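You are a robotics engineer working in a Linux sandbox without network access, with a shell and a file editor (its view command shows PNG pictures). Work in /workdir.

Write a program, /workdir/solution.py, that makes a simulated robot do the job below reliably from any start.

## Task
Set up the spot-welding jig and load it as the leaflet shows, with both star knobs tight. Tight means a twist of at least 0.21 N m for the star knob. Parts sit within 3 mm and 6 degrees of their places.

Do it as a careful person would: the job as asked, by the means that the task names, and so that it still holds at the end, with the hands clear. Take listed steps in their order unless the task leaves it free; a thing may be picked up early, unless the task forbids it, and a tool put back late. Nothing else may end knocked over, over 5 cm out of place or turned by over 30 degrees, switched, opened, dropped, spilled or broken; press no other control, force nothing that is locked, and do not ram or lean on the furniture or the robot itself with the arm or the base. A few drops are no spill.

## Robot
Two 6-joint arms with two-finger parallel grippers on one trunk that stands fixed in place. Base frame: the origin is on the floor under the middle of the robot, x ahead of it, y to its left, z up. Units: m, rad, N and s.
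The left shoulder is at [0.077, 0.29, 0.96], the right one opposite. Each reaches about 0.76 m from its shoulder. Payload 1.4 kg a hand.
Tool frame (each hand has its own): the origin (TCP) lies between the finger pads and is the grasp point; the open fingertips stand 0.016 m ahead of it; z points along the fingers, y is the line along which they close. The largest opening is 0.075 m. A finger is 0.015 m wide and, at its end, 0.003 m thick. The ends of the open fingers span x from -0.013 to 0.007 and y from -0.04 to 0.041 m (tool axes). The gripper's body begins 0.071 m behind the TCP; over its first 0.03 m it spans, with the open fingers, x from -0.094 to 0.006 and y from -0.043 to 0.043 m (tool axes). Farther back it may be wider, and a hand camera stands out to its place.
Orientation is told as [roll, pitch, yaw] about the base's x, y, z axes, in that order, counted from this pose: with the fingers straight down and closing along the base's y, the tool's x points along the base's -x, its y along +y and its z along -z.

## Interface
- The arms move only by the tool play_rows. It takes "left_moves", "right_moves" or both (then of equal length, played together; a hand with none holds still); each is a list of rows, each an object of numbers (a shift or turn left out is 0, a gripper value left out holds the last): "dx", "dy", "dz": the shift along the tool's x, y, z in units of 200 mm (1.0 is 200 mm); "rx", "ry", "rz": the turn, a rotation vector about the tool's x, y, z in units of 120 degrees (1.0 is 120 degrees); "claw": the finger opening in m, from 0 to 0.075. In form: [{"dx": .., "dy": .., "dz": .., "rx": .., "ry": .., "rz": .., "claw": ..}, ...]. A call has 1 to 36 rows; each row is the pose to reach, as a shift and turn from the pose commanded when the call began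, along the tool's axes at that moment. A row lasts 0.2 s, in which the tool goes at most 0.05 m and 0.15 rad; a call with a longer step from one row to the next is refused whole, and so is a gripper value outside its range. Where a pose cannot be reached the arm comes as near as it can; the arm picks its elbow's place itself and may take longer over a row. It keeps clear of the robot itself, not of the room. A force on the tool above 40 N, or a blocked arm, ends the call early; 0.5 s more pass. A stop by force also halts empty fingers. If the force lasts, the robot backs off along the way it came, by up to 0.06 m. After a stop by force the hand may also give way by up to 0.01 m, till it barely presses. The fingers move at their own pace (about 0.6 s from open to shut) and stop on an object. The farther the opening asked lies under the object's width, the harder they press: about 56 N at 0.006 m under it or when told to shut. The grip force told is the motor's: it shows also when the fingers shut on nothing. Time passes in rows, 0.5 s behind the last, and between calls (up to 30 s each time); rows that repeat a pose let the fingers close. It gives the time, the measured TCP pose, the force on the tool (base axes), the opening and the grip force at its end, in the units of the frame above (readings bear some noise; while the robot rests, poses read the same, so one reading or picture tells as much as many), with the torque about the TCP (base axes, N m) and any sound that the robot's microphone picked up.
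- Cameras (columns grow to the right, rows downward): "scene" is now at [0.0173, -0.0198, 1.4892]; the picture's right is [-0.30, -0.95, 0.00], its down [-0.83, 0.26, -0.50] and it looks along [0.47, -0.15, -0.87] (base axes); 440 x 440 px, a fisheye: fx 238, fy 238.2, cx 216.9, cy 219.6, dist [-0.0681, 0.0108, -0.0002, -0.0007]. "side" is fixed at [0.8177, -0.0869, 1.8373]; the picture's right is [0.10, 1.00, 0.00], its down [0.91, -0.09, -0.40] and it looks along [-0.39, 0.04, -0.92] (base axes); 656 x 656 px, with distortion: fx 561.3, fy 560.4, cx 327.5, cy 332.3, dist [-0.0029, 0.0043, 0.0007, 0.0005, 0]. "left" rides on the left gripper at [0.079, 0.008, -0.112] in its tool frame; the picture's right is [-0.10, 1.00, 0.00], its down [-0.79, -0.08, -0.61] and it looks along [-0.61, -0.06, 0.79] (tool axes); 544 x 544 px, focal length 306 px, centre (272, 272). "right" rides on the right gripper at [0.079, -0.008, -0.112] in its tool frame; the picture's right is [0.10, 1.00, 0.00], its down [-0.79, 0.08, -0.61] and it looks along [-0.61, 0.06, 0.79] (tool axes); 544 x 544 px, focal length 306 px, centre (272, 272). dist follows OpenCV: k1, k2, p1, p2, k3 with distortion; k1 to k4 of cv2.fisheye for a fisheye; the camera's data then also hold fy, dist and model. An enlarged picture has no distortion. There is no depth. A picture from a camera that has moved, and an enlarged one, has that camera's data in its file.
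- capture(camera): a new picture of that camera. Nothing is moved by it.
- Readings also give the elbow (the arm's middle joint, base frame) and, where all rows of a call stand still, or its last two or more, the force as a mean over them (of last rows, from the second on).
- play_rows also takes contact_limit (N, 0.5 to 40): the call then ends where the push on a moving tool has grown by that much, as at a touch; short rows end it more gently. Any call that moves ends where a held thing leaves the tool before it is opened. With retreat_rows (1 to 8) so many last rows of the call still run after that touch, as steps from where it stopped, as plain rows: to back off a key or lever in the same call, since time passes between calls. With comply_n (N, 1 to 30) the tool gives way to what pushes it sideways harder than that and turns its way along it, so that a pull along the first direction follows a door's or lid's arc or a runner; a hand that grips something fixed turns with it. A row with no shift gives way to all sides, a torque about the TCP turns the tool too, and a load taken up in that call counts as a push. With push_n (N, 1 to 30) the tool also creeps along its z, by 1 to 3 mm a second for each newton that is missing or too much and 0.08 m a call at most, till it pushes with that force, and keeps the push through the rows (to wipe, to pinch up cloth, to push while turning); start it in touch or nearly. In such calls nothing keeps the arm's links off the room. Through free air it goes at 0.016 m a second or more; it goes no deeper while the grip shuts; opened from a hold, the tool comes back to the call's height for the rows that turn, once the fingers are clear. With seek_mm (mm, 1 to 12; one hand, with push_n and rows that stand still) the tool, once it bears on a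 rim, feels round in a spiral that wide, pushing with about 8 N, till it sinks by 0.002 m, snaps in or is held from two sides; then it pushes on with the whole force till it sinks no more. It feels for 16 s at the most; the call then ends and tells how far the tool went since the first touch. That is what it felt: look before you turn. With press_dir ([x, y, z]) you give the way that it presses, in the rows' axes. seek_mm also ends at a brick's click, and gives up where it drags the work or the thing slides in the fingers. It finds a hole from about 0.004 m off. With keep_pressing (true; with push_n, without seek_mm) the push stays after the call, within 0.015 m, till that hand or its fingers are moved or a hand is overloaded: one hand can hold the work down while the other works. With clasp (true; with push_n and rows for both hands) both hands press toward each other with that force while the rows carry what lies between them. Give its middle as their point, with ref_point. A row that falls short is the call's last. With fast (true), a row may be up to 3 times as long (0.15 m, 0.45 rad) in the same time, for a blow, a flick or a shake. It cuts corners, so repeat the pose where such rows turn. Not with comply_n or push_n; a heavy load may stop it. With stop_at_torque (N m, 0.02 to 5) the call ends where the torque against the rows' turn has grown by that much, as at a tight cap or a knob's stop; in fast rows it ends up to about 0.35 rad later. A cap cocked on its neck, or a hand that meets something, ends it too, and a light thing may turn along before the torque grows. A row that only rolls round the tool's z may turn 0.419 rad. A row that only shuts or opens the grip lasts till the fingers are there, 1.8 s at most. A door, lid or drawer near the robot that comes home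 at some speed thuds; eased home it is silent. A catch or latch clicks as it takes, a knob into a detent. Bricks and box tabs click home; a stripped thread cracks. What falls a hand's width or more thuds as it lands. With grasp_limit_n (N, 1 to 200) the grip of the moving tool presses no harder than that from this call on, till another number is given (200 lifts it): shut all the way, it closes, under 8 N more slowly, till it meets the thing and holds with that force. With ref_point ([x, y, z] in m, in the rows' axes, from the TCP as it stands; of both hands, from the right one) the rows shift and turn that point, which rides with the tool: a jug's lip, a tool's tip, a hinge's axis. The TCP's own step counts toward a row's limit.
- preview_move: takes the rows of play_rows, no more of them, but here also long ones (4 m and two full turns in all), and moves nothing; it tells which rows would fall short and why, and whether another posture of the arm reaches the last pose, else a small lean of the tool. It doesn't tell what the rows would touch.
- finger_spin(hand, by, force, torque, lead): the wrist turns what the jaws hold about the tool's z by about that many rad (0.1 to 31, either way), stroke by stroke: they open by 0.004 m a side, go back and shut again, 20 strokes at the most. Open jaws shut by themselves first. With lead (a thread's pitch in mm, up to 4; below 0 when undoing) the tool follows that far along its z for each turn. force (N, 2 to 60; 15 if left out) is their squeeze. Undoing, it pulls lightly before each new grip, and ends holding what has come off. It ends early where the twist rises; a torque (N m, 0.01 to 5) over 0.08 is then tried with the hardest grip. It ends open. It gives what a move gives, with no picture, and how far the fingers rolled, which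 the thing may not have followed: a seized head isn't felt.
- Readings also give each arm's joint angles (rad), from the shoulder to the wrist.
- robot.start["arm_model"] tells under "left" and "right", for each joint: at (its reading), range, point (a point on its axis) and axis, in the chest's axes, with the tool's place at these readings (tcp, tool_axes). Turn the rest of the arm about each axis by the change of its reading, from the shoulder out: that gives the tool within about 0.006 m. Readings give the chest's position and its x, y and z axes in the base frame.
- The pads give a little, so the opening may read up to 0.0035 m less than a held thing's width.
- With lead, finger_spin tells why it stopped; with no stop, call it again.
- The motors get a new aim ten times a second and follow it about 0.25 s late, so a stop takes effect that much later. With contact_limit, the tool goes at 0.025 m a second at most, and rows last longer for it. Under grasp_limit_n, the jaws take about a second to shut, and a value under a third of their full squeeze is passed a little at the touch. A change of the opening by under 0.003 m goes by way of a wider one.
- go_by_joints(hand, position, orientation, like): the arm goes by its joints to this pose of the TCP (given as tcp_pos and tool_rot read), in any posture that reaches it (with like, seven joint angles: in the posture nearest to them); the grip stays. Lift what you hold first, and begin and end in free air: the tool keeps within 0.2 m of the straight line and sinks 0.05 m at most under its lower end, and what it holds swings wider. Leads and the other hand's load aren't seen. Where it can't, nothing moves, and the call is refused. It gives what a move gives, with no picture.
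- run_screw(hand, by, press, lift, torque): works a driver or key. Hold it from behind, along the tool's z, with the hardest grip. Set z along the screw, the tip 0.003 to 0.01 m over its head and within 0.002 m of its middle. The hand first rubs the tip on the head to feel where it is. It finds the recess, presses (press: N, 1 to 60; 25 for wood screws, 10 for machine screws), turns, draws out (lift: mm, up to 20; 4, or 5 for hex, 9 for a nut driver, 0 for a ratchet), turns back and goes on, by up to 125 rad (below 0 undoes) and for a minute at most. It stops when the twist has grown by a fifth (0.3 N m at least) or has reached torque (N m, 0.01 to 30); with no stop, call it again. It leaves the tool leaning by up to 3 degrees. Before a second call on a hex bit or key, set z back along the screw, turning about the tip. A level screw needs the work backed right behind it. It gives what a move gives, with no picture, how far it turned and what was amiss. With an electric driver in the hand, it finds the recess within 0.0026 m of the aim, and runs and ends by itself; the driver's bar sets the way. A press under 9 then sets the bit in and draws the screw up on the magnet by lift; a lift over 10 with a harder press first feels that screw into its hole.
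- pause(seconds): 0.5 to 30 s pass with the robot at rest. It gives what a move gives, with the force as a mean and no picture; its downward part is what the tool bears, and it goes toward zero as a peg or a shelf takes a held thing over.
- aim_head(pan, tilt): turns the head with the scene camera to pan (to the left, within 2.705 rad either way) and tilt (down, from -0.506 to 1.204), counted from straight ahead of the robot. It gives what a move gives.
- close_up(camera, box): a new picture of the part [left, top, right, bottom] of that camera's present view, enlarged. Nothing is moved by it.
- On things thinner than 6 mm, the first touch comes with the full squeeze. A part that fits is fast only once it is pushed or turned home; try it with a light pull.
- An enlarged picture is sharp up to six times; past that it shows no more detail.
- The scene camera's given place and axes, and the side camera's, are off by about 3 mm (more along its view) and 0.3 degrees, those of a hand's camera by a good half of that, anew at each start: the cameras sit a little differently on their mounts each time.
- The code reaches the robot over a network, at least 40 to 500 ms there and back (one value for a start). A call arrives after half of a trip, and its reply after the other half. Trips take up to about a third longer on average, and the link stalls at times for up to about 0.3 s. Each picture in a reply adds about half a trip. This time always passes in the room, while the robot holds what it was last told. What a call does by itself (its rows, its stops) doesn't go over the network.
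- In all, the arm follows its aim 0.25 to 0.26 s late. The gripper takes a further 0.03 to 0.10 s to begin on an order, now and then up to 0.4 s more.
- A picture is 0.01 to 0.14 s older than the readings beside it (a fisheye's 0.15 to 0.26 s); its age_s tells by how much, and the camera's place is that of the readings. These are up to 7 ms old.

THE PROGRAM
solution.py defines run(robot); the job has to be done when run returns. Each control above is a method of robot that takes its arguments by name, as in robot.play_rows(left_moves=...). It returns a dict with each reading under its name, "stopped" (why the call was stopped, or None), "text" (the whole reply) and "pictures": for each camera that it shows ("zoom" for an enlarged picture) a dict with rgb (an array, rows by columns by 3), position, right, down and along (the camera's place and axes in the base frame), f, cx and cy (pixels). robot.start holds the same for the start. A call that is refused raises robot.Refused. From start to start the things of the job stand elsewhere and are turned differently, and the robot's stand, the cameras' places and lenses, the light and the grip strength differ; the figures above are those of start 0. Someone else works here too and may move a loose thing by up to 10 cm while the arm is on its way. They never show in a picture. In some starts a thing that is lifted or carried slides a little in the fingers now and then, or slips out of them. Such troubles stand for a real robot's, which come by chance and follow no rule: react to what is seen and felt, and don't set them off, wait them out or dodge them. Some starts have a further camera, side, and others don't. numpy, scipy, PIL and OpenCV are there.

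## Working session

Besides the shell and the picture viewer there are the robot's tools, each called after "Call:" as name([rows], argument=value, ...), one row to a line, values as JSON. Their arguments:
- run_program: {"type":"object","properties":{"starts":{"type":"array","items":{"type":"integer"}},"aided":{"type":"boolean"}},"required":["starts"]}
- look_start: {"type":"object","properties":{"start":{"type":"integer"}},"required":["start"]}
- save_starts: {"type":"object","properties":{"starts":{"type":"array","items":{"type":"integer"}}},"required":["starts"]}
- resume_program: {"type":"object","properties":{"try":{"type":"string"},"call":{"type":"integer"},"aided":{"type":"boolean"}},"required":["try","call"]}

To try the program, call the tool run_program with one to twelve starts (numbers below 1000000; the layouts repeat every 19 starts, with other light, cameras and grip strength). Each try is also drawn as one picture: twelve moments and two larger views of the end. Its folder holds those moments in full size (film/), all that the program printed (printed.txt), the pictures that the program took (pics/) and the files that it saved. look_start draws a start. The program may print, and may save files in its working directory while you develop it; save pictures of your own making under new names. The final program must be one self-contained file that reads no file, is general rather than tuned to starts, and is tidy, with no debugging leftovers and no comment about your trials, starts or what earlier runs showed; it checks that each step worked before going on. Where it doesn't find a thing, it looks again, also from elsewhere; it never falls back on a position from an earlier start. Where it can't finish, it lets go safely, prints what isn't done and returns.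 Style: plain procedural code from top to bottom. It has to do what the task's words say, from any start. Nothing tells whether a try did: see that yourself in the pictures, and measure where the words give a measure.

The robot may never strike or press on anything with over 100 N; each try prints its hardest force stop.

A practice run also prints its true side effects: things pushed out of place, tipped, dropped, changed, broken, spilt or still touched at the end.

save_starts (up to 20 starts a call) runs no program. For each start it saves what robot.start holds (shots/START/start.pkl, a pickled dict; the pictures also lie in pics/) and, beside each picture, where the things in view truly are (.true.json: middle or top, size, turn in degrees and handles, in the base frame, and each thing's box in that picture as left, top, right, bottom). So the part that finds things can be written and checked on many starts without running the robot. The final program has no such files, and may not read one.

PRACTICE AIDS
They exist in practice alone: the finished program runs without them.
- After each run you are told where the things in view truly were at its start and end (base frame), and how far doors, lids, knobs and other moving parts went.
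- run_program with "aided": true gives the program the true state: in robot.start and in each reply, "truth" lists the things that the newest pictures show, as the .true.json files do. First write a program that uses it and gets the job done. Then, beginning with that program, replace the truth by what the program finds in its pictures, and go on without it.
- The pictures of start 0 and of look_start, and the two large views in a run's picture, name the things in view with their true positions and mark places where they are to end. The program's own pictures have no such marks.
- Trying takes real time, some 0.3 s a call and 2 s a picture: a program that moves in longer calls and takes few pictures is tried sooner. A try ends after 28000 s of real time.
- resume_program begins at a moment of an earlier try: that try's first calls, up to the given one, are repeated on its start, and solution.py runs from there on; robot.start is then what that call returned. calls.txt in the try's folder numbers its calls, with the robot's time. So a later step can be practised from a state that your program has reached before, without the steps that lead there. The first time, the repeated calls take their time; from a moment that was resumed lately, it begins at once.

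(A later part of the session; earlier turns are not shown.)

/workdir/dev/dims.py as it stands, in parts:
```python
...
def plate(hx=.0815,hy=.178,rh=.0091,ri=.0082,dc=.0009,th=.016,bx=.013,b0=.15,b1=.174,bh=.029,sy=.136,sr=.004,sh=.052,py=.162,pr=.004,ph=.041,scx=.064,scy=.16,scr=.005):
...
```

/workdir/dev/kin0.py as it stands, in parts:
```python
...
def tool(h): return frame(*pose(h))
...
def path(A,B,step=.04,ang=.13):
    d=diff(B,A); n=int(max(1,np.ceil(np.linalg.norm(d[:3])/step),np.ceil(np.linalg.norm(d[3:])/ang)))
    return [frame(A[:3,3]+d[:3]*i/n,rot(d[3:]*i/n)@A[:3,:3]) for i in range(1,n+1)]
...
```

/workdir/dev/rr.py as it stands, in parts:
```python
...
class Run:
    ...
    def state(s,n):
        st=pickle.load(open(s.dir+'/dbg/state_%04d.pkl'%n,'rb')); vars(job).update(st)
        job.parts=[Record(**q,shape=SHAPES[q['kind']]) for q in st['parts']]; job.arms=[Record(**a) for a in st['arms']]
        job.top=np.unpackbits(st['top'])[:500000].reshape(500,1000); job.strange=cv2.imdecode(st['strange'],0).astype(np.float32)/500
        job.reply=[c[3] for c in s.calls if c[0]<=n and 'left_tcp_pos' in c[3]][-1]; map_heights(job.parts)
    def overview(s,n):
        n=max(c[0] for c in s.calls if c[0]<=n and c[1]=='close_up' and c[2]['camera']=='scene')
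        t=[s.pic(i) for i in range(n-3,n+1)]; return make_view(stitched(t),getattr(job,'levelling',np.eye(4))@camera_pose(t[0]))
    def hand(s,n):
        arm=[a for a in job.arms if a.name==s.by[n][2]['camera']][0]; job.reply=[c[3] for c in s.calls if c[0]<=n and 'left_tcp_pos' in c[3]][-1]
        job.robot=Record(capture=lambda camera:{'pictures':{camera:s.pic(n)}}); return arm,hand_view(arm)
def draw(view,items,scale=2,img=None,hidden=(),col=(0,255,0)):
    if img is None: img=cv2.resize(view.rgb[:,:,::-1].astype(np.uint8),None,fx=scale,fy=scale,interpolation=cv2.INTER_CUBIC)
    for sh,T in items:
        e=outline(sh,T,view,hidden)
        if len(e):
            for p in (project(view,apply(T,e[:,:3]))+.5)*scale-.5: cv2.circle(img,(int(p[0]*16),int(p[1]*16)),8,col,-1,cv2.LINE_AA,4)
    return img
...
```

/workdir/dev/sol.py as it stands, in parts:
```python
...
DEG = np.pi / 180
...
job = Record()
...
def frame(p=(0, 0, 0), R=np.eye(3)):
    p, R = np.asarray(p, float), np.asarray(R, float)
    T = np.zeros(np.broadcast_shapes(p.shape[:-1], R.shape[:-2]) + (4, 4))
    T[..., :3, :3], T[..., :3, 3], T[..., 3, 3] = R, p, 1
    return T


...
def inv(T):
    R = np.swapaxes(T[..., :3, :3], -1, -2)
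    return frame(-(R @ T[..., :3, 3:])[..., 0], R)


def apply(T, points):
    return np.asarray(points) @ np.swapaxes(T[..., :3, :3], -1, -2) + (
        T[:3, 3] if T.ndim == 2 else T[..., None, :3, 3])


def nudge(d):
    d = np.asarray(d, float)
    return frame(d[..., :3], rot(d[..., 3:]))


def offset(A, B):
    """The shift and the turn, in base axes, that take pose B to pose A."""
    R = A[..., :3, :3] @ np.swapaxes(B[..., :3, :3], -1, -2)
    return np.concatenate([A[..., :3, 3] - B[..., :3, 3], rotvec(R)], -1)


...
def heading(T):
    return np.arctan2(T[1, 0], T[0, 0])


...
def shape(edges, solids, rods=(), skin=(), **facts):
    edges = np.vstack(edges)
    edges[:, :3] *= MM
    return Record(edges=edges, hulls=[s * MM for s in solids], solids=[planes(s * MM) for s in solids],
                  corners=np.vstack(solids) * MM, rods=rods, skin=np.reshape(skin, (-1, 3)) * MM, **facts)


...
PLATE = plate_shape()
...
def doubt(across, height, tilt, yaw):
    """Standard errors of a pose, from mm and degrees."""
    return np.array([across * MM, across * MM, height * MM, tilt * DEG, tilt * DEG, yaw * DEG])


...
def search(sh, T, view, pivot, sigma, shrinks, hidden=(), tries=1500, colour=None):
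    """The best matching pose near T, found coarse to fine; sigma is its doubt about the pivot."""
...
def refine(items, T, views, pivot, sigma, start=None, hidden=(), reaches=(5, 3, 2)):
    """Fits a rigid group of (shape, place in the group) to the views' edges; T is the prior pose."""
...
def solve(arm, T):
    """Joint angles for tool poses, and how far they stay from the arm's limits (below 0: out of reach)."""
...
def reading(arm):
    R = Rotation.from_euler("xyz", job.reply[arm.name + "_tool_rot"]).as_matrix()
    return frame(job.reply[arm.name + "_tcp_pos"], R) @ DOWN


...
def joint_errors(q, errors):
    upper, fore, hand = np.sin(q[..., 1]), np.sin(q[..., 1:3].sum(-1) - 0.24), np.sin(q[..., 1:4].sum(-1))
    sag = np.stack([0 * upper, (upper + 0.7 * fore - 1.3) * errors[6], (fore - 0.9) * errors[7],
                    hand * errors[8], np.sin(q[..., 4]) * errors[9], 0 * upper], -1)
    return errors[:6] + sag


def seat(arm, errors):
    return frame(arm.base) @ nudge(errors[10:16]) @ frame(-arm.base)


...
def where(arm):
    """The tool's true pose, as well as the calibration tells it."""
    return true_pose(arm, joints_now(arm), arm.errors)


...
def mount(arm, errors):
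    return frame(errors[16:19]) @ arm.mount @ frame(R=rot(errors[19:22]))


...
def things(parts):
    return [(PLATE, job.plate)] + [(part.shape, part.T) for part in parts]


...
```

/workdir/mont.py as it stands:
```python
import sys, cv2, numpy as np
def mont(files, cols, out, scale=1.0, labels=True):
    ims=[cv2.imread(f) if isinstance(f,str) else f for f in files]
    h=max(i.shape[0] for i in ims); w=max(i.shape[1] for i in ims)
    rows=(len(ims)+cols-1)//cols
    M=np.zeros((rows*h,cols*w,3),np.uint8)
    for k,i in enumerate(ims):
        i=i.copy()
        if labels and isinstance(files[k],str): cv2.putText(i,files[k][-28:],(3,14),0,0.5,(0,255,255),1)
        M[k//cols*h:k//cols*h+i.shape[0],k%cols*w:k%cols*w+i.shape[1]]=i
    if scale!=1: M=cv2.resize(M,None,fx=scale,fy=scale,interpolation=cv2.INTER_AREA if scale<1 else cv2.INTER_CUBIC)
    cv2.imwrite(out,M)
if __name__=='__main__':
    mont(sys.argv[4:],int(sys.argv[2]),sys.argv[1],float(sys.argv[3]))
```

```bash
cd /workdir; cat > dev/sm.sh <<'E'
#!/bin/bash
# summary of a run's log: hops and anomalies
for s in "${@:2}"; do echo "== $s"; grep -E "HOP|STOP|TEXT|None share|False|END|Error|NOTE" runs/$(printf %03d $1)_start$s/log.txt | grep -v "stroke" | sed -e 's/; the commanded pose is now the measured one//; s/  */ /g; s/left/L/g; s/right/R/g; s/ s0//g; s/ real [0-9]*$//; s/play_rows stopped //' | cut -c1-150; done
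E
chmod +x dev/sm.sh; dev/sm.sh 10 1 4 9
```

```text
== 1
 21 50 HOP gold L [0.39 0.56 0.78] yaw-45 p0 -> L [0.41 0.25 0.78] yaw75 p0 goal 1 cost 1.6 w 25
 42 91 HOP gold L [0.43 0.64 0.78] yaw-60 p0 -> L [0.41 0.15 0.78] yaw60 p0 goal 0 cost 1.7 w 25
 65 145 HOP gold L [0.6 0.19 0.78] yaw105 p-20 -> L [0.51 0.25 0.78] yaw-105 p-20 goal 1 cost 2.5 w 25
 82 202 home False [ 4.3 -5.2 10.2 -2.7 -0.6 0.8] F [2.5, 0.3, 2.1]
 89 230 home False [ 4.1 -5.3 10.4 -2.6 -0.6 0.7] F [4.4, 1.7, 3.3]
 98 264 home False [ 4.4 -6.4 10.7 -2.2 -0.6 0.5] F [3.7, 1.4, 4.5]
 105 292 home False [ 5.3 -4.5 10.5 -1.4 -0.8 0.5] F [-0.4, 0.2, 2.8]
 114 325 home False [ 3.4 -6.3 10.5 -2.1 -0.5 0.5] F [0.5, 1.1, 3.0]
 117 331 RESULT False
 122 336 HOP gold L [0.68 0.45 0.78] yaw-15 p44 -> L [0.5 0.15 0.78] yaw15 p44 goal 0 cost 6.0 w 25
 241 390 END
== 4
 21 54 HOP gold L [0.31 0.24 0.77] yaw-15 p0 -> L [0.41 0.1 0.78] yaw-105 p0 goal 1 cost 1.6 w 25
 41 90 HOP gold L [0.29 0.34 0.77] yaw15 p0 -> L [0.41 0. 0.78] yaw-135 p0 goal 0 cost 1.6 w 25
 48 110 TEXT L hand out of reach, approached as far as the arm can: row 5 (row 5: the arm would meet the robot's body; short by 0.036 m and 0.0 rad)
 49 111 TEXT L hand out of reach, approached as far as the arm can: row 1 (row 1: the arm would meet the robot's body; short by 0.008 m and 0.017 rad)
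 58 147 home False [-161.3 326.6 27.2 1.9 3.8 145.5] F [0.1, -0.4, -0.3]
 68 185 home False [-160.7 327.4 27.8 2.4 3.9 145.2] F [-0.3, 0.8, -0.1]
 78 224 home False [-159.3 328.4 28. 2.6 4.2 145.4] F [0.2, 0.6, 0.4]
 88 263 home False [-160.6 327.6 27.6 2.4 3.8 145.2] F [-0.2, 1.6, -0.2]
 98 302 home False [-160.7 328.1 28.1 2.7 4.1 145.4] F [-1.5, -0.6, 0.5]
 99 304 TEXT L hand out of reach, approached as far as the arm can: row 4 (row 4: the arm would meet the robot's body; short by 0.012 m and 0.052 rad)
 100 305 TEXT L hand out of reach, approached as far as the arm can: row 1 (row 1: the arm would meet the robot's body; short by 0.01 m and 0.07 rad)
 101 307 TEXT heard: thud
 102 308 TEXT L hand out of reach, approached as far as the arm can: row 1 (row 1: the arm would meet the robot's body; short by 0.03 m and 0.14 rad)
 102 308 RESULT False
 107 312 HOP gold L [0.6 0.14 0.77] yaw-135 p-10 -> L [0.41 0. 0.78] yaw-135 p-10 goal 0 cost 2.1 w 25
 128 364 look gold None share 0.48 n 75
 128 364 RESULT False
 133 373 HOP gold L [0.6 0.06 0.77] yaw-30 p27 -> L [0.4 0. 0.78] yaw-45 p27 goal 0 cost 2.9 w 25
 150 420 STOP in row 2 (L hand): the force on the tool passed its limit at 40 N (the readings are from after the stop)
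 152 424 RESULT False
 157 429 HOP gold L [0.47 0.62 0.77] yaw-60 p0 -> L [0.41 0. 0.78] yaw-135 p0 goal 0 cost 1.7 w 25
 179 498 home False [-3. -4.4 4.2 -1.3 0.7 0.2] F [2.0, -1.8, 9.8]
 191 539 home False [ 0.8 -8.5 15.4 -2.6 0.2 0.1] F [0.3, -0.8, 7.2]
 201 576 home False [ 2.3 -7.1 12.4 -1.8 0.1 0.4] F [5.4, -1.0, 5.8]
 204 581 RESULT False
 301 588 END
== 9
 21 45 HOP gold L [0.33 0.58 0.78] yaw-60 p-20 -> L [0.41 0.15 0.78] yaw-120 p-20 goal 1 cost 0.8 w 25
 43 86 HOP gold L [0.3 0.35 0.78] yaw15 p0 -> L [0.41 0.05 0.78] yaw-120 p0 goal 0 cost 1.6 w 25
 64 129 HOP gold L [0.62 0.14 0.78] yaw105 p-20 -> L [0.51 0.15 0.78] yaw-120 p-20 goal 1 cost 2.8 w 25
 82 182 home False [ 5.1 -6.5 9.5 -2. -1.1 0.2] F [3.4, -0.5, 3.1]
 91 212 home False [ 5. -6.2 9.9 -2.3 -0.9 0.2] F [-0.7, 0.5, 3.7]
 100 243 home False [ 4. -6.4 10.2 -2. -0.8 0.2] F [0.2, 1.1, 3.4]
 107 269 home False [ 5.2 -5.9 10.5 -1.9 -0.9 0.2] F [-5.9, 0.1, 4.2]
 115 298 home False [ 5.4 -7. 10.4 -2.3 -0.6 0.5] F [2.7, 0.0, 3.1]
 118 303 RESULT False
 123 308 HOP gold L [0.65 0.31 0.78] yaw120 p-30 -> L [0.51 0.16 0.78] yaw75 p-30 goal 1 cost 3.5 w 25
 243 353 END
```

```bash
cd /workdir; dev/sm.sh 10 2 13; tail -n 50 runs/010_start0/log.txt | grep -v "^  " | head -0; grep -A60 "HOP knob" runs/010_start0/log.txt | cut -c1-170 | head -40
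```

```text
== 2
 21 43 HOP gold L [0.34 0.39 0.78] yaw-60 p0 -> L [0.42 0.25 0.78] yaw-90 p0 goal 1 cost 1.6 w 25
 41 80 HOP gold L [0.27 0.36 0.78] yaw60 p27 -> L [0.51 0.15 0.78] yaw-15 p27 goal 1 cost 1.4 w 25
 63 121 HOP gold L [0.39 0.64 0.78] yaw-45 p0 -> L [0.41 0.15 0.78] yaw-105 p0 goal 0 cost 1.6 w 25
 84 164 HOP gold L [0.65 0.57 0.78] yaw0 p44 -> L [0.51 0.26 0.78] yaw-45 p44 goal 0 cost 4.8 w 25
 107 207 HOP copper L [0.29 0.49 0.78] yaw-30 p0 -> L [0.47 0.25 0.78] yaw-90 p0 goal 1 cost 1.6 w 25
 129 249 HOP copper L [0.3 0.55 0.78] yaw-30 p0 -> L [0.47 0.15 0.78] yaw-105 p0 goal 0 cost 1.6 w 25
 152 295 HOP black L [0.31 0.21 0.78] yaw-30 p0 -> L [0.47 0.3 0.78] yaw-75 p0 goal 1 cost 1.6 w 25
 172 332 HOP black L [0.63 0.39 0.78] yaw120 p-20 -> L [0.47 0.11 0.78] yaw90 p-20 goal 0 cost 2.6 w 25
 194 374 HOP panel L [ 0.36 -0.12 0.76] yaw-13 p10 -> L [0.44 0.2 0.81] yaw0 p10 goal 0 cost 2.3 w 26
 218 421 HOP channel L [0.62 0.13 0.76] yaw-72 p27 -> L [0.46 0.15 0.81] yaw0 p27 goal 0 cost 3.2 w 35
 220 437 look channel None share 0.37 n 177
 220 437 RESULT False
 225 444 HOP channel L [0.62 0.13 0.76] yaw-72 p27 -> L [0.46 0.15 0.81] yaw0 p27 goal 0 cost 3.2 w 35
 227 460 look channel None share 0.34 n 177
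 227 460 RESULT False
 232 468 HOP channel L [0.62 0.13 0.76] yaw-72 p27 -> L [0.46 0.15 0.81] yaw0 p27 goal 0 cost 3.2 w 35
 234 482 look channel None share 0.38 n 177
 234 482 RESULT False
 239 490 HOP channel L [0.62 0.13 0.76] yaw-72 p27 -> L [0.46 0.15 0.81] yaw0 p27 goal 0 cost 3.2 w 35
 241 509 look channel None share 0.34 n 177
 241 509 RESULT False
 246 517 HOP channel L [0.62 0.13 0.76] yaw-72 p27 -> L [0.46 0.15 0.81] yaw0 p27 goal 0 cost 3.2 w 35
 248 536 look channel None share 0.41 n 177
 248 536 RESULT False
 253 544 HOP channel L [0.62 0.13 0.76] yaw-72 p27 -> L [0.46 0.15 0.81] yaw0 p27 goal 0 cost 3.2 w 35
 255 563 look channel None share 0.34 n 180
 255 563 RESULT False
 260 571 HOP channel L [0.62 0.13 0.76] yaw-72 p27 -> L [0.46 0.15 0.81] yaw0 p27 goal 0 cost 3.2 w 35
 262 591 look channel None share 0.39 n 173
 262 591 RESULT False
 267 598 HOP channel L [0.62 0.13 0.76] yaw-72 p27 -> L [0.46 0.15 0.81] yaw0 p27 goal 0 cost 3.2 w 35
 269 618 look channel None share 0.32 n 168
 269 618 RESULT False
 274 625 HOP channel L [0.62 0.13 0.76] yaw-72 p27 -> L [0.46 0.15 0.81] yaw0 p27 goal 0 cost 3.2 w 35
 276 644 look channel None share 0.40 n 197
 276 644 RESULT False
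 281 652 HOP channel L [0.62 0.13 0.76] yaw-72 p27 -> L [0.46 0.15 0.81] yaw0 p27 goal 0 cost 3.2 w 35
 283 672 look channel None share 0.30 n 168
 283 672 RESULT False
 288 680 HOP channel L [0.62 0.13 0.76] yaw-72 p27 -> L [0.46 0.15 0.81] yaw0 p27 goal 0 cost 3.2 w 35
 290 698 look channel None share 0.36 n 177
 290 698 RESULT False
 295 706 HOP channel L [0.62 0.13 0.76] yaw-72 p27 -> L [0.46 0.15 0.81] yaw0 p27 goal 0 cost 3.2 w 35
 297 726 look channel None share 0.33 n 168
 297 726 RESULT False
 302 733 HOP channel L [0.62 0.13 0.76] yaw-72 p27 -> L [0.46 0.15 0.81] yaw0 p27 goal 0 cost 3.2 w 35
 304 750 look channel None share 0.41 n 167
 304 750 RESULT False
 309 758 HOP channel L [0.62 0.13 0.76] yaw-72 p27 -> L [0.46 0.15 0.81] yaw0 p27 goal 0 cost 3.2 w 35
 311 775 look channel None share 0.36 n 168
 311 775 RESULT False
 316 783 HOP channel L [0.62 0.13 0.76] yaw-72 p27 -> L [0.46 0.15 0.81] yaw0 p27 goal 0 cost 3.2 w 35
 318 802 look channel None share 0.43 n 199
 318 802 RESULT False
 323 810 HOP channel L [0.62 0.13 0.76] yaw-72 p27 -> L [0.46 0.15 0.81] yaw0 p27 goal 0 cost 3.2 w 35
 325 828 look channel None share 0.42 n 199
 325 828 RESULT False
 330 836 END
== 13
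 21 48 HOP gold L [0.31 0.29 0.78] yaw15 p0 -> L [0.41 0.25 0.79] yaw75 p0 goal 1 cost 1.6 w 25
 43 90 HOP gold L [0.32 0.21 0.78] yaw-60 p0 -> L [0.41 0.15 0.79] yaw-105 p0 goal 0 cost 1.6 w 25
 64 133 HOP gold L [0.34 0.66 0.78] yaw-30 p0 -> L [0.51 0.25 0.79] yaw-90 p0 goal 1 cost 1.7 w 25
 87 181 HOP gold L [0.57 0.6 0.78] yaw30 p27 -> L [0.51 0.15 0.78] yaw-15 p27 goal 0 cost 3.2 w 25
 111 230 HOP copper L [0.52 0.4 0.78] yaw105 p0 -> L [0.46 0.25 0.79] yaw-90 p0 goal 1 cost 1.6 w 25
 133 270 HOP copper L [0.52 0.58 0.78] yaw-75 p-10 -> L [0.46 0.15 0.79] yaw-105 p-10 goal 0 cost 2.0 w 25
 155 317 HOP black L [0.28 0.48 0.78] yaw-45 p0 -> L [0.46 0.3 0.79] yaw-75 p0 goal 1 cost 0.1 w 25
 175 357 HOP black L [0.58 0.47 0.78] yaw-105 p-20 -> L [0.46 0.1 0.78] yaw90 p-20 goal 0 cost 4.3 w 25
 210 444 HOP panel R [ 0.39 -0.24 0.77] yaw20 p0 -> R [ 0.4 -0.09 0.77] yaw60 p0 goal None cost 5.5 w 26
 225 475 RESULT False
 231 484 HOP panel L [ 0.4 -0.09 0.77] yaw60 p0 -> L [0.46 0.2 0.81] yaw0 p0 goal 0 cost 1.8 w 26
 253 528 HOP channel R [ 0.61 -0.22 0.77] yaw76 p34 -> R [0.41 0.15 0.81] yaw0 p34 goal 0 cost 5.5 w 35
 261 576 STOP in row 1 (R hand): the held thing L the tool
 264 580 RESULT False
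 270 590 HOP channel R [ 0.6 -0.23 0.77] yaw76 p34 -> R [0.41 0.15 0.81] yaw0 p34 goal 0 cost 5.4 w 35
 297 674 HOP channel L [0.61 0.01 0.77] yaw-7 p27 s-20 -> L [0.41 0.25 0.81] yaw0 p27 goal 0 cost 7.3 w 35
 314 741 home False [11.4 -1.2 6.1 0.1 -2.5 0.5] F [0.1, 0.5, 5.2]
 323 770 home False [-0. 0.1 3. 0.7 0. 0.2] F [-0.3, 0.6, 6.7]
 338 791 HOP strap L [0.34 0.35 0.76] yaw-23 p0 -> L [0.46 0.35 0.81] yaw90 p0 goal 1 cost 1.7 w 26
 361 841 HOP strap L [0.31 0.11 0.76] yaw-17 p0 -> L [0.46 0.06 0.81] yaw-90 p0 goal 0 cost 1.8 w 26
 384 890 HOP knob L [0.28 0.62 0.77] yaw135 p0 -> L [0.46 0.34 0.83] yaw30 p0 goal 1 cost 1.7 w 31
 399 925 home False [ 0.4 0.6 4.9 0.1 -0. 0. ] F [-0.4, 0.5, 3.9]
 403 932 home False [ 0.5 -0.3 5.1 0. -0.3 0.1] F [3.3, 0.5, 5.9]
 407 940 home False [-1. 0.2 4. 0. 0.1 0. ] F [0.7, 0.8, 5.4]
 411 947 home False [ 0.4 0. 4.6 -0. -0.2 -0. ] F [-0.8, 0.1, 4.4]
 417 959 home False [ 1.7 0.7 4.5 0.3 -0.4 -0.1] F [3.1, 0.2, 5.5]
 420 964 RESULT False
 425 968 HOP knob L [0.49 0.7 0.77] yaw25 p27 -> L [0.46 0.34 0.83] yaw0 p27 goal 1 cost 3.3 w 31
 440 1004 home False [ 0.6 0.1 3.1 -0.1 -0.1 0.1] F [-0.9, -0.5, 7.4]
 444 1012 home False [ 2.2 0.4 3.3 0. -0.5 -0. ] F [-1.6, 0.7, 4.5]
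 448 1019 home False [ 1.2 0.3 3.1 -0.2 -0.2 0.1] F [-1.7, -0.9, 5.6]
 452 1026 home False [ 1.7 0.2 3.2 0.2 -0.5 -0.1] F [-1.2, -0.3, 5.7]
 456 1034 home False [ 0.5 0.6 3.6 -0.2 -0.1 -0.2] F [-0.5, 0.0, 6.1]
 459 1039 RESULT False
 464 1043 HOP knob L [0.57 0.34 0.77] yaw99 p0 -> L [0.46 0.34 0.83] yaw30 p0 goal 1 cost 1.8 w 31
 476 1074 home False [ 0.5 0.3 4.5 -0.3 0.1 0.1] F [2.4, 0.3, 5.7]
 482 1086 home False [-0.4 1.3 5.3 0.4 -0. -0.1] F [-1.2, -0.7, 4.8]
 488 1098 home False [-0.4 -0.4 4.8 -0.2 -0. -0.2] F [0.9, -1.0, 3.9]
 495 1112 home False [ 0.4 -0.4 5.3 -0.2 -0.1 0.1] F [-2.9, -0.7, 4.5]
 499 1120 home False [ 0.1 0.1 4.5 -0.2 0.3 -0.3] F [0.3, -0.5, 4.3]
 502 1125 RESULT False
 559 1129 END
 391   838 HOP knob right [0.28 0.13 0.76] yaw127 p0 s0 -> right [ 0.46 -0.23  0.83] yaw30 p0 s0 goal 0 cost 1.7 w 31 real 893
 394   848  look knob [ 1.5 -1.8  4.7  0.   0.   0.2] share 0.85 n 157
 396   854  fingers 0 -> 32.4 55.4
 398   856  inhand [-1.7 -0.6  0.8  0.1  0.6 -0.1] share 0.83 n 151 gap 32.4
 400   863  settle [-0.9 -0.1  0.8  0.2 -0.  -0. ] sag [ 1.  3. -3.  1. -2. -0.]
 401   863  inhand [-0.6  0.1  0.6 -0.1 -0.4  0. ] share 0.81 n 151 gap 32.4
 401   863  jig right [ 0.9 -0.   0.3 -0.1  0.3  0.1] share 0.87 n 233
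 402   865   settle [ 0.3  0.8 -0.1  0.  -0.2  0.2] sag [-0.  4. -4.  3. -2. -1.]
 403   868  home False [ 0.8  0.7  3.7  0.  -0.1  0. ] F [-0.5, 0.0, 4.4]
 404   870  settle [-1.9  0.2 -2.8  0.   0.4  0. ] sag [-1.  2. -8.  5. -3. -1.]
 405   870  inhand [-0.2  0.1  0.2 -0.1 -0.2 -0. ] share 0.79 n 154 gap 32.4
 405   870  jig right [ 0.8  0.3  0.4 -0.1  0.3  0.1] share 0.89 n 218
 408   877   settle [ 0.9 -0.1  1.9 -0.  -0.1 -0.2] sag [-1.  3. -2.  2.  1.  0.]
 409   879  home True [-1.4 -0.6  0.9 -0.2  0.4 -0.1] F [0.5, 0.1, 4.0]
 410   882  STOP play_rows stopped in row 14 (right hand): the held thing left the tool; the commanded pose is now the measured one
 410   882 Traceback (most recent call last):
  File "solution.py", line 1420, in run
    try: _run(robot)
         ~~~~^^^^^^^
  File "solution.py", line 1347, in run
    if not do_step(kind, slots, depth):
           ~~~~~~~^^^^^^^^^^^^^^^^^^^^
  File "solution.py", line 1329, in do_step
    if learn_arm(hop.pick.arm) and carry_out(hop, goals, depth):
                                   ~~~~~~~~~^^^^^^^^^^^^^^^^^^^
  File "solution.py", line 1372, in g
    try: r=f(*a,**k)
           ~^^^^^^^^
  File "solution.py", line 1307, in carry_out
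    screw_down(hop, held)
    ~~~~~~~~~~^^^^^^^^^^^
  File "solution.py", line 1284, in screw_down
    if not play(arm, arc(arm, lifted(axis, -2 * MM), G, start, start - stroke, sink), stop_at_torque=0.35):
           ~~~~^^^^^^^^^^^^^^^^^^^^^^^^^^^^^^^^^^^^^^^^^^^^^^^^^^^^^^^^^^^^^^^^^^^^^^^^^^^^^^^^^^^^^^^^^^^
  File "solution.py", line 1372, in g
    try: r=f(*a,**k)
           ~^^^^^^^^
  File "solution.py", line 548, in play
    reply = call("play_rows", **{arm.name + "_moves": rows}, **options)
  File "solution.py", line 1372, in g
```

```bash
cd /workdir; sed -n '/^  65/,/^  89/p' runs/010_start1/log.txt | cut -c1-150; ls runs/010_start1/dbg | sed -n 18,30p; ls runs/010_start1/film
```

```text
  65   145 survey lack [] 
  65   145 HOP gold left [0.6  0.19 0.78] yaw105 p-20 s0 -> left [0.51 0.25 0.78] yaw-105 p-20 s0 goal 1 cost 2.5 w 25 real 149
  67   154  look gold [-0.3  0.  -2.9  0.1  0.1 -0. ] share 0.84 n 116
  69   161  fingers 0 -> 24.0 58.1
  71   164  inhand [-5.2  0.2 -0.5 -0.7 -8.7 -0.3] share 0.89 n 100 gap 24.0
  74   172  settle [ 0.2  0.9 -1.9  0.7  0.1 -0.2] sag [  1.  -5.  -2.   4. -14.   1.]
  75   172  inhand [-1.1 -0.3  0.2  0.1 -1.3  0. ] share 0.79 n 73 gap 24.0
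  75   172  jig left [-0.9 -1.2  0.4  0.1  0.1 -0. ] share 0.88 n 577
  78   180   settle [ 1.1  0.3  1.2  0.1 -0.4  0.2] sag [  1.   1.  -9.  14. -19.  -1.]
  82   202  home False [ 4.3 -5.2 10.2 -2.7 -0.6  0.8] F [2.5, 0.3, 2.1]
  83   205  settle [ 0.3 -0.1  1.2 -0.2 -0.1  0. ] sag [  1.   1.  -8.  13. -17.  -1.]
  84   205  inhand [ 0.1 -0.1 -0.1  0.   0.1 -0. ] share 0.82 n 73 gap 24.0
  84   205  jig left [-1.2 -1.3  0.3  0.   0.1 -0. ] share 0.90 n 588
  85   208   settle [-0.2  0.4 -0.6 -0.   0.2 -0.1] sag [  0.  -2.  -4.   9. -17.   0.]
  89   230  home False [ 4.1 -5.3 10.4 -2.6 -0.6  0.7] F [4.4, 1.7, 3.3]
0065_018_survey.jpg
0067_019_look.jpg
0071_020_hand.jpg
0075_021_hand.jpg
0075_022_jig.jpg
0084_023_hand.jpg
0084_024_jig.jpg
0091_025_hand.jpg
0091_026_jig.jpg
0100_027_hand.jpg
0100_028_jig.jpg
0108_029_hand.jpg
0108_030_jig.jpg
00_0s.png
01_38s.png
02_59s.png
03_80s.png
04_101s.png
05_135s.png
06_164s.png
07_217s.png
08_264s.png
09_331s.png
10_390s.png
11_472s.png
```

```bash
cd /workdir; D=runs/010_start1; python3 mont.py v/a.png 2 0.7 $D/dbg/0067_019_look.jpg $D/dbg/0071_020_hand.jpg $D/dbg/0075_021_hand.jpg $D/dbg/0075_022_jig.jpg; python3 -c "
import cv2;print(cv2.imread('$D/film/07_217s.png').shape)"
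```

```text
(400, 640, 3)
```

View /workdir/v/a.png

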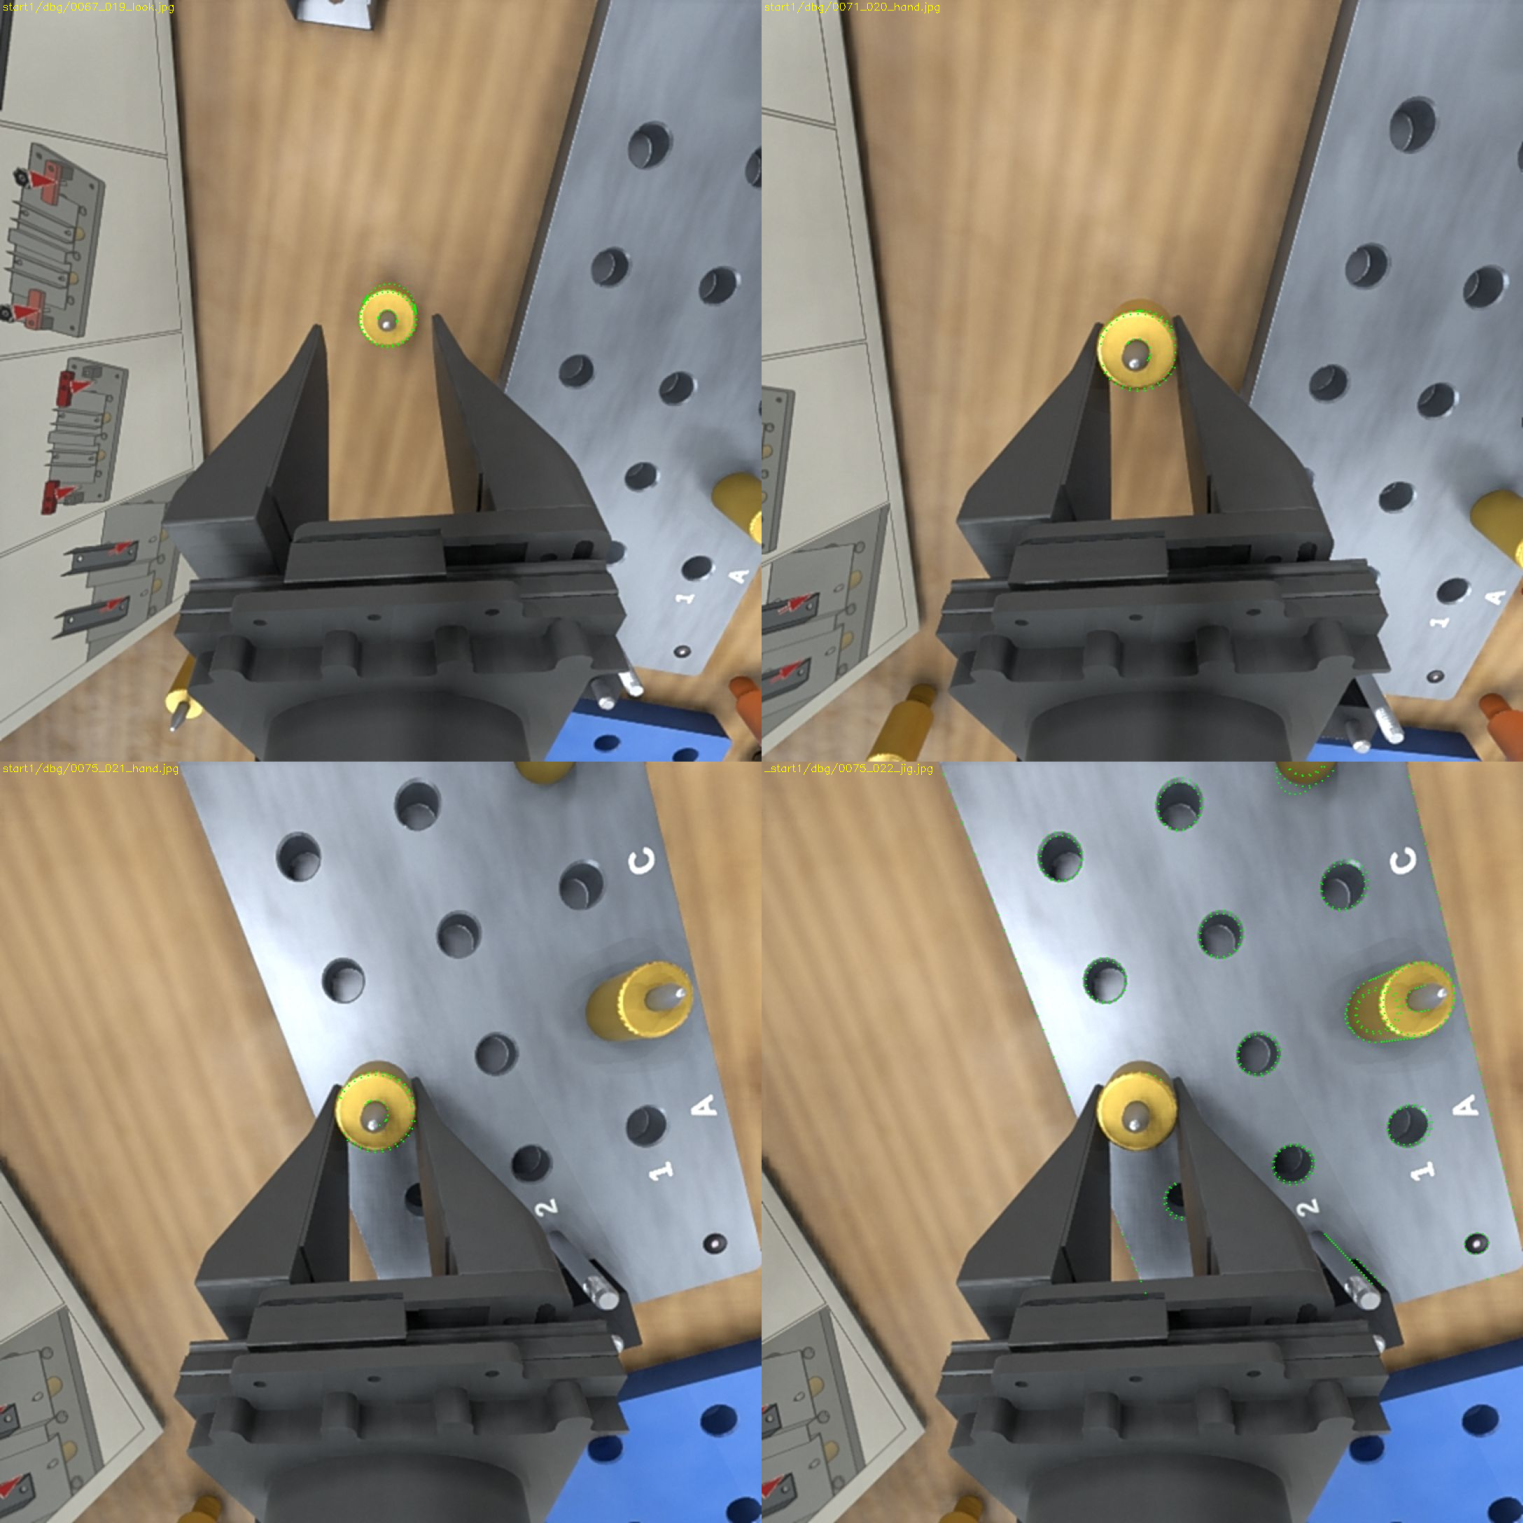

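```bash
cd /workdir; OMP_NUM_THREADS=1 python3 - <<'E'
import sys; sys.path.insert(0,'dev')
from rr import *
R=Run(10,4); R.state(41)
t=R.by[48][3]['text'].split('\n'); print([l for l in t if l.startswith('left_t') or 'joint angles' in l and 'left' in l],t[-2:], R.by[48][3]['stopped'], list(R.by[48][3].keys())[-8:])
print(R.by[46][3]['left_tcp_pos'],[{k:round(v,3) for k,v in r.items()} for r in R.by[48][2]['left_moves'][3:6]])
R=Run(10,0); print(R.by[410][3]['text'][:330])
E
D=runs/010_start2; python3 mont.py v/a.png 2 0.55 $D/dbg/0220*look.jpg $(ls runs/010_start0/dbg/0405*jig.jpg) $(ls runs/010_start13/dbg/0397*jig.jpg runs/010_start13/dbg/0396*jig.jpg 2>/dev/null | head -1) $(ls runs/010_start4/dbg/0128*look.jpg)
```

```text
['left_tcp_pos: [0.2341, 0.329, 0.8428]', 'left_tool_rot: [-0.026, -0.046, 0.27]', 'left_joint angles: [-0.204, -0.082, 0.0, 2.475, 0.703, 1.548, 0.066]'] ['chest axes: [[1.0, 0.0, 0.0], [0.0, 1.0, 0.0], [0.0, 0.0, 1.0]]', 'head pan, tilt: [0.002, 1.037]'] None ['right_finger_force', 'right_joint angles', 'right_elbow', "left joints allow a turn about the tool's z of", 'chest position', 'chest axes', 'head pan, tilt', 'truth']
[0.2959, 0.3396, 0.8181] [{'dx': 0.338, 'dy': 0.031, 'dz': -0.13, 'rx': 0.0, 'ry': 0.006, 'rz': -0.001}, {'dx': 0.505, 'dy': 0.047, 'dz': -0.119, 'rx': 0.0, 'ry': 0.007, 'rz': -0.001}, {'dx': 0.464, 'dy': 0.023, 'dz': -0.128, 'rx': 0.002, 'ry': 0.007, 'rz': 0.059}]
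time: 882.0
left_tcp_pos: [0.0766, 0.51, 0.9896]
left_tool_rot: [-0.007, -0.014, 1.511]
left_force: [0.0, 0.6, 1.5]
left_wrist_torque: [-0.02, -0.01, 0.0]
left_finger_gap: 0.0387
left_finger_force: 0.1
left_joint angles: [-1.501, -0.079, 0.0, 1.861, 1.346, 1.564, 0.01]
left_elbow: [0.0578, 0.299, 1.2201]
right_tcp_pos: [0.468, -
```

View /workdir/v/a.png

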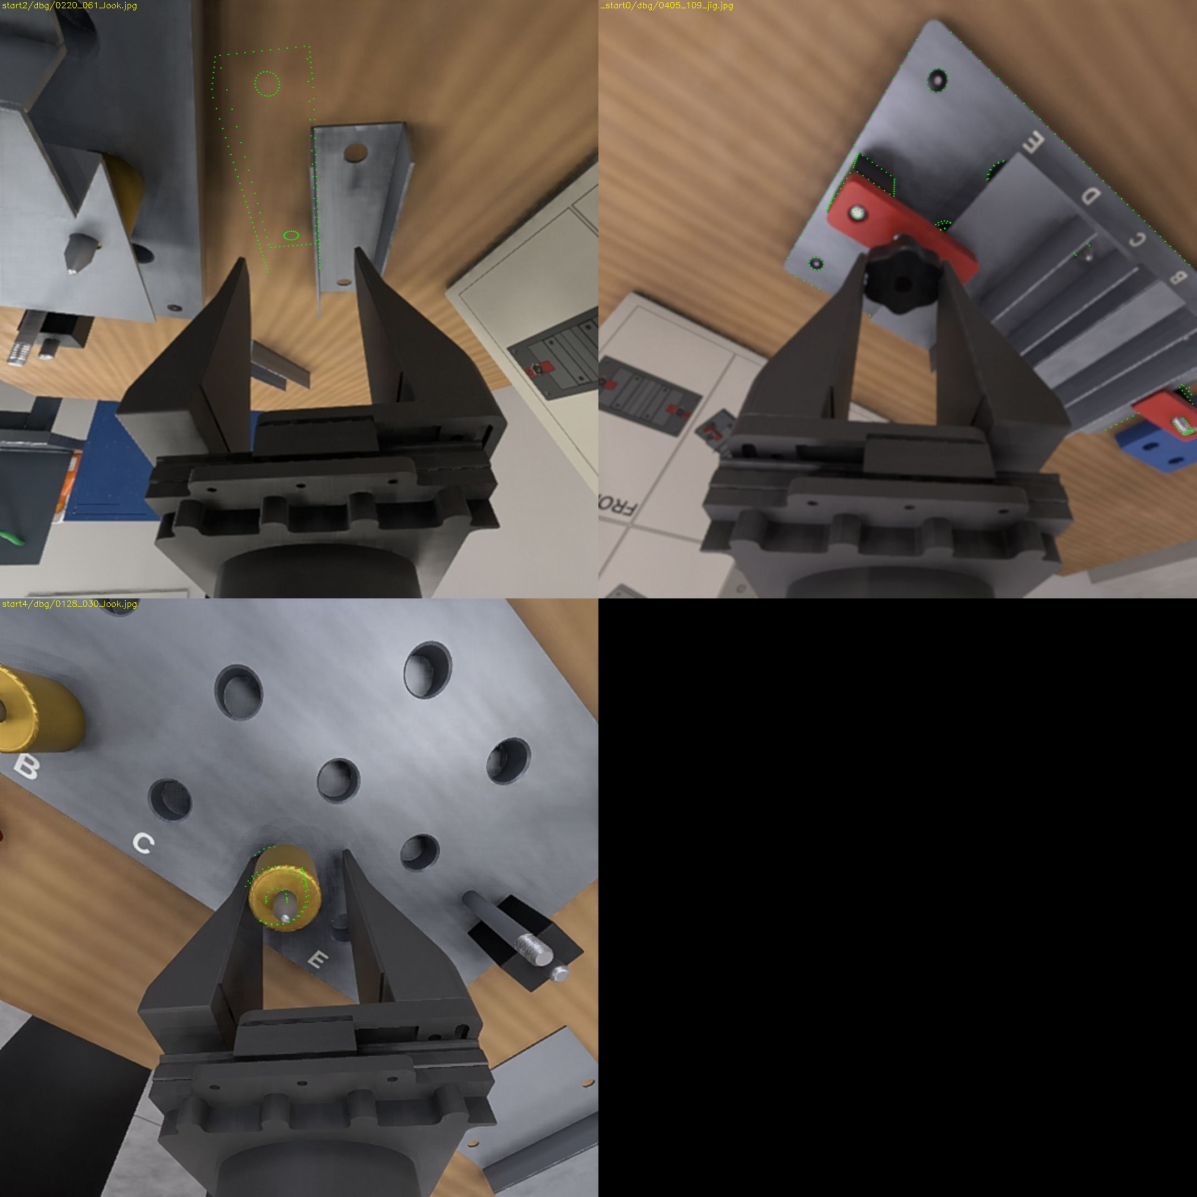

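```bash
cd /workdir; OMP_NUM_THREADS=1 python3 - <<'E'
import sys; sys.path.insert(0,'dev')
from rr import *
R=Run(10,0)
for n in (409,410):
    r=R.by[n][3]; print({k[6:]:r[k] for k in r if k.startswith('right_') and 'joint' not in k}); print([t for t in r['truth'] if 'knob' in t['name']][:1] if 'truth' in r else '')
print([t for t in R.by[405][3]['truth'] if 'knob' in t['name']])
print(R.by[410][3]['text'].split('\n')[-2:])
R=Run(10,2); R.state(218); arm=job.arms[0]
job.reply=R.by[219][3]; print({k:job.reply[k] for k in job.reply if k.startswith('left_')})
rows=R.by[219][2]['left_moves']; r=rows[-1]; print(len(rows)); 
aim=arm.aim@nudge(np.array([r[k] for k in('dx','dy','dz','rx','ry','rz')])*np.r_[[.2]*3,[120*DEG]*3]); print(offset(reading(arm),aim)*1000, where(arm)[:3,3])
print([ (c[0],c[1]) for c in R.calls[217:221]])
print([(q.kind,q.T[:3,3].round(3),round(heading(q.T)/DEG),round(q.rating,2)) for q in job.parts if q.kind=='channel'], job.plate[:3,3]); print(arm.errors*1000)
E
```

```text
{'tcp_pos': [0.4587, -0.2351, 0.8322], 'tool_rot': [-0.017, 0.009, 0.585], 'force': [0.5, 0.1, 4.0], 'wrist_torque': [0.11, -0.02, -0.03], 'finger_gap': 0.0324, 'finger_force': 55.8, 'elbow': [0.2599, -0.2557, 1.1481]}
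[{'name': 'star knob', 'centre': [0.46, -0.236, 0.816], 'size': [0.033, 0.033, 0.018], 'yaw': 60.0, 'tilt': 0, 'foot_top_z': [0.807, 0.825]}]
{'tcp_pos': [0.468, -0.2568, 0.841], 'tool_rot': [-0.002, 0.103, 1.883], 'force': [-2.5, -1.5, 1.0], 'wrist_torque': [-0.07, 0.01, -0.01], 'finger_gap': 0.0001, 'finger_force': 43.0, 'elbow': [0.2258, -0.2573, 1.1756]}
[{'name': 'star knob', 'centre': [0.46, -0.236, 0.816], 'size': [0.033, 0.033, 0.018], 'yaw': 59.0, 'tilt': 0, 'foot_top_z': [0.807, 0.825]}]
[{'name': 'star knob', 'centre': [0.46, -0.235, 0.828], 'size': [0.033, 0.033, 0.018], 'yaw': 60.0, 'tilt': 0, 'foot_top_z': [0.819, 0.837]}, {'name': 'star knob', 'centre': [0.277, 0.236, 0.749], 'size': [0.033, 0.033, 0.018], 'yaw': -179.0, 'tilt': 0, 'foot_top_z': [0.74, 0.758]}]
['head pan, tilt: [-0.002, 1.037]', 'stopped in row 14 (right hand): the held thing left the tool; the commanded pose is now the measured one']
{'left_tcp_pos': [0.6113, 0.1237, 0.8165], 'left_tool_rot': [0.077, -0.513, -1.272], 'left_force': [-7.7, 2.9, -0.7], 'left_wrist_torque': [0.01, -0.04, -0.02], 'left_finger_gap': 0.0478, 'left_finger_force': 0.1, 'left_joint angles': [0.258, 1.204, 0.0, 0.616, 0.965, 1.187, -0.925], 'left_elbow': [0.3195, 0.2331, 1.0553]}
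34
[-0.82  3.    4.86  3.99 -4.14  8.63] [0.62 0.13 0.81]
[(218, 'close_up'), (219, 'play_rows'), (220, 'capture'), (221, 'play_rows')]
[('channel', array([ 0.62, -0.1 ,  0.74]), 131, np.float64(1.11)), ('channel', array([0.62, 0.13, 0.74]), 108, np.float64(1.09))] [0.47 0.2  0.76]
[  0.07  13.59  13.35  72.79  -1.85 -19.66   5.17  -0.4   13.31  -7.61  26.02   3.55  -0.91  -7.62 -19.31  -0.     0.89  -0.66  -0.59  -2.82   1.03   1.59]
```

```bash
cd /workdir; OMP_NUM_THREADS=1 python3 - <<'E'
import sys; sys.path.insert(0,'dev')
from rr import *
R=Run(10,2); R.state(218)
arm,v=R.hand(220); im=draw(v,things(job.parts),1.2)
o=R.overview(225); im2=draw(o,things(job.parts),1)[:,500:1250]
cv2.imwrite('v/a.png',np.hstack([im,np.pad(im2,((0,im.shape[0]-440),(0,0),(0,0)))]))
for n in (219,221,226): print([(t['centre'],t['yaw']) for t in R.by[n][3].get('truth',[]) if 'channel' in t['name']])
E
```

```text
[([0.615, 0.123, 0.751], -162.0), ([0.613, -0.108, 0.751], -139.0)]
[([0.615, 0.123, 0.751], -162.0), ([0.613, -0.108, 0.751], -139.0)]
[([0.615, 0.123, 0.751], -162.0), ([0.613, -0.108, 0.751], -139.0)]
```

View /workdir/v/a.png

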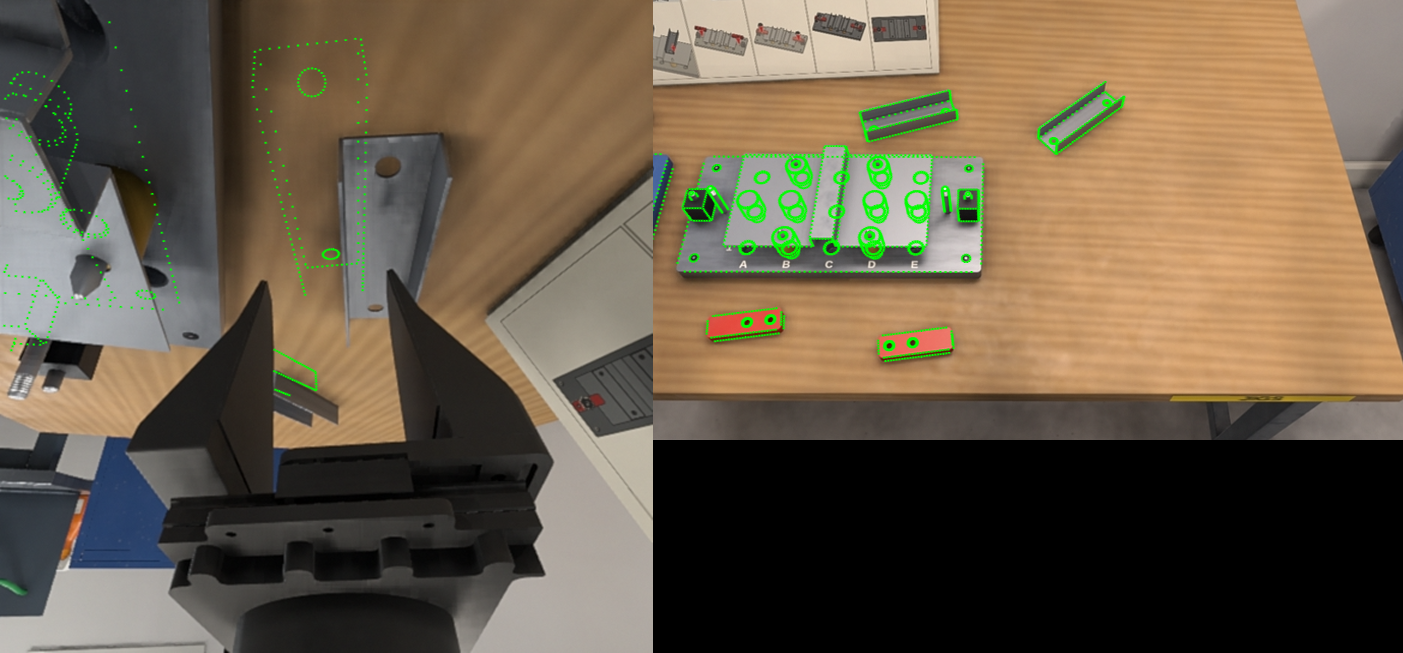

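```bash
cd /workdir; grep -E "jig|look" runs/010_start2/log.txt | head -42 | awk '{$2="";print}' | cut -c1-75 | paste - - | column -t -s$'\t'; OMP_NUM_THREADS=1 python3 - <<'E'
import sys; sys.path.insert(0,'dev')
from rr import *
R=Run(10,2); R.state(218)
arm,v=R.hand(220)
ch=[q for q in job.parts if q.kind=='channel'][1]
wrist=frame(apply(v.tool,-arm.tcp))
T,sc=search(ch.shape,ch.T,v,wrist,doubt(5,5,6,6),(10,7,5,3,2),(),6000)
items=[(q.shape,inv(ch.T)@q.T) for q in job.parts if q.kind in('channel','panel','gold')]+[(PLATE,inv(ch.T)@job.plate)]
f=refine(items,ch.T,[v],frame(v.tool[:3,3]),doubt(30,30,8,8),T,reaches=(12,8,5,3,2))
true=ch.T@inv(f.T)@v.tool
print(f.share,f.count,offset(true,v.tool)*np.r_[[1000]*3,[57.3]*3]); print('q',v.q,'joint diff',(solve(arm,inv(seat(arm,arm.errors))@true)[0]-v.q)*1000,'model',joint_errors(v.q,arm.errors)*1000)
for q,cam,w in arm.sightings:
    tr=cam@inv(mount(arm,arm.errors)); print(q,(solve(arm,inv(seat(arm,arm.errors))@tr)[0]-q-joint_errors(q,arm.errors))*1000)
E
```

```text
0.47697974217311234 543 [-25.62  13.2  -15.27   2.21   8.38   1.18]
q [-0.26  1.2   0.63  0.96 -0.38 -0.92] joint diff [  11.53  102.35 -111.78  262.89    4.06   -9.76] model [  0.07  15.3   13.31  77.39   1.   -19.66]
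[-0.31  0.67  1.06  1.35  0.03  0.62] [ 2.   -6.4   9.85 -6.   -1.14 -1.69]
[ 0.78 -0.47  2.49  0.47 -0.55 -0.65] [ 1.04  2.94 -3.25  3.28  1.75 -0.72]
[-0.5  -0.19  2.5   0.01 -0.22 -0.21] [ 1.19  0.21 -0.18 -1.45  0.02  0.92]
[ 0.21  0.42  1.68  1.12 -0.67 -1.82] [ 0.73 -1.19 -0.07 -1.83 -0.15 -0.56]
[ 0.57  0.35  1.88  1.07 -0.44  1.11] [-0.59  2.25  0.38 -4.59 -1.35 -0.35]
[-0.27  0.47  1.97  0.64 -0.01 -1.28] [-2.27 -0.82  1.34 -2.38 -0.44  2.79]
[-0.35  0.62  1.75  0.24  0.04  0.09] [-1.82 -0.83  0.15  1.19  0.78  0.54]
[-0.54  0.56  1.81  0.69 -0.01 -1.27] [ 0.33 -0.44  1.73 -0.86  2.47  2.74]
[ 0.04  0.5   2.08 -0.11 -0.55 -0.64] [-0.65  0.38  0.6  -2.78 -0.56 -0.05]
[-0.02  0.62  1.69  0.75  0.02  1.35] [-0.82 -1.9   2.84 -1.77  0.84 -0.04]
[-0.48  0.7   1.57  0.79 -0.01 -1.34] [ 2.65  1.35 -2.81  4.04 -0.38 -0.9 ]
[-0.1   0.62  1.71  0.73 -0.01 -1.18] [-2.1   0.58 -2.9   4.66 -2.06  0.04]
[-0.25  0.67  1.77  0.54 -0.34  1.85] [ 0.61  0.33 -1.25  3.62  0.15 -1.95]
[-0.27  0.51  1.77  0.63  0.05  0.28] [-1.94  1.54  0.91 -0.83  1.24  1.97]bash: column: command not found
```

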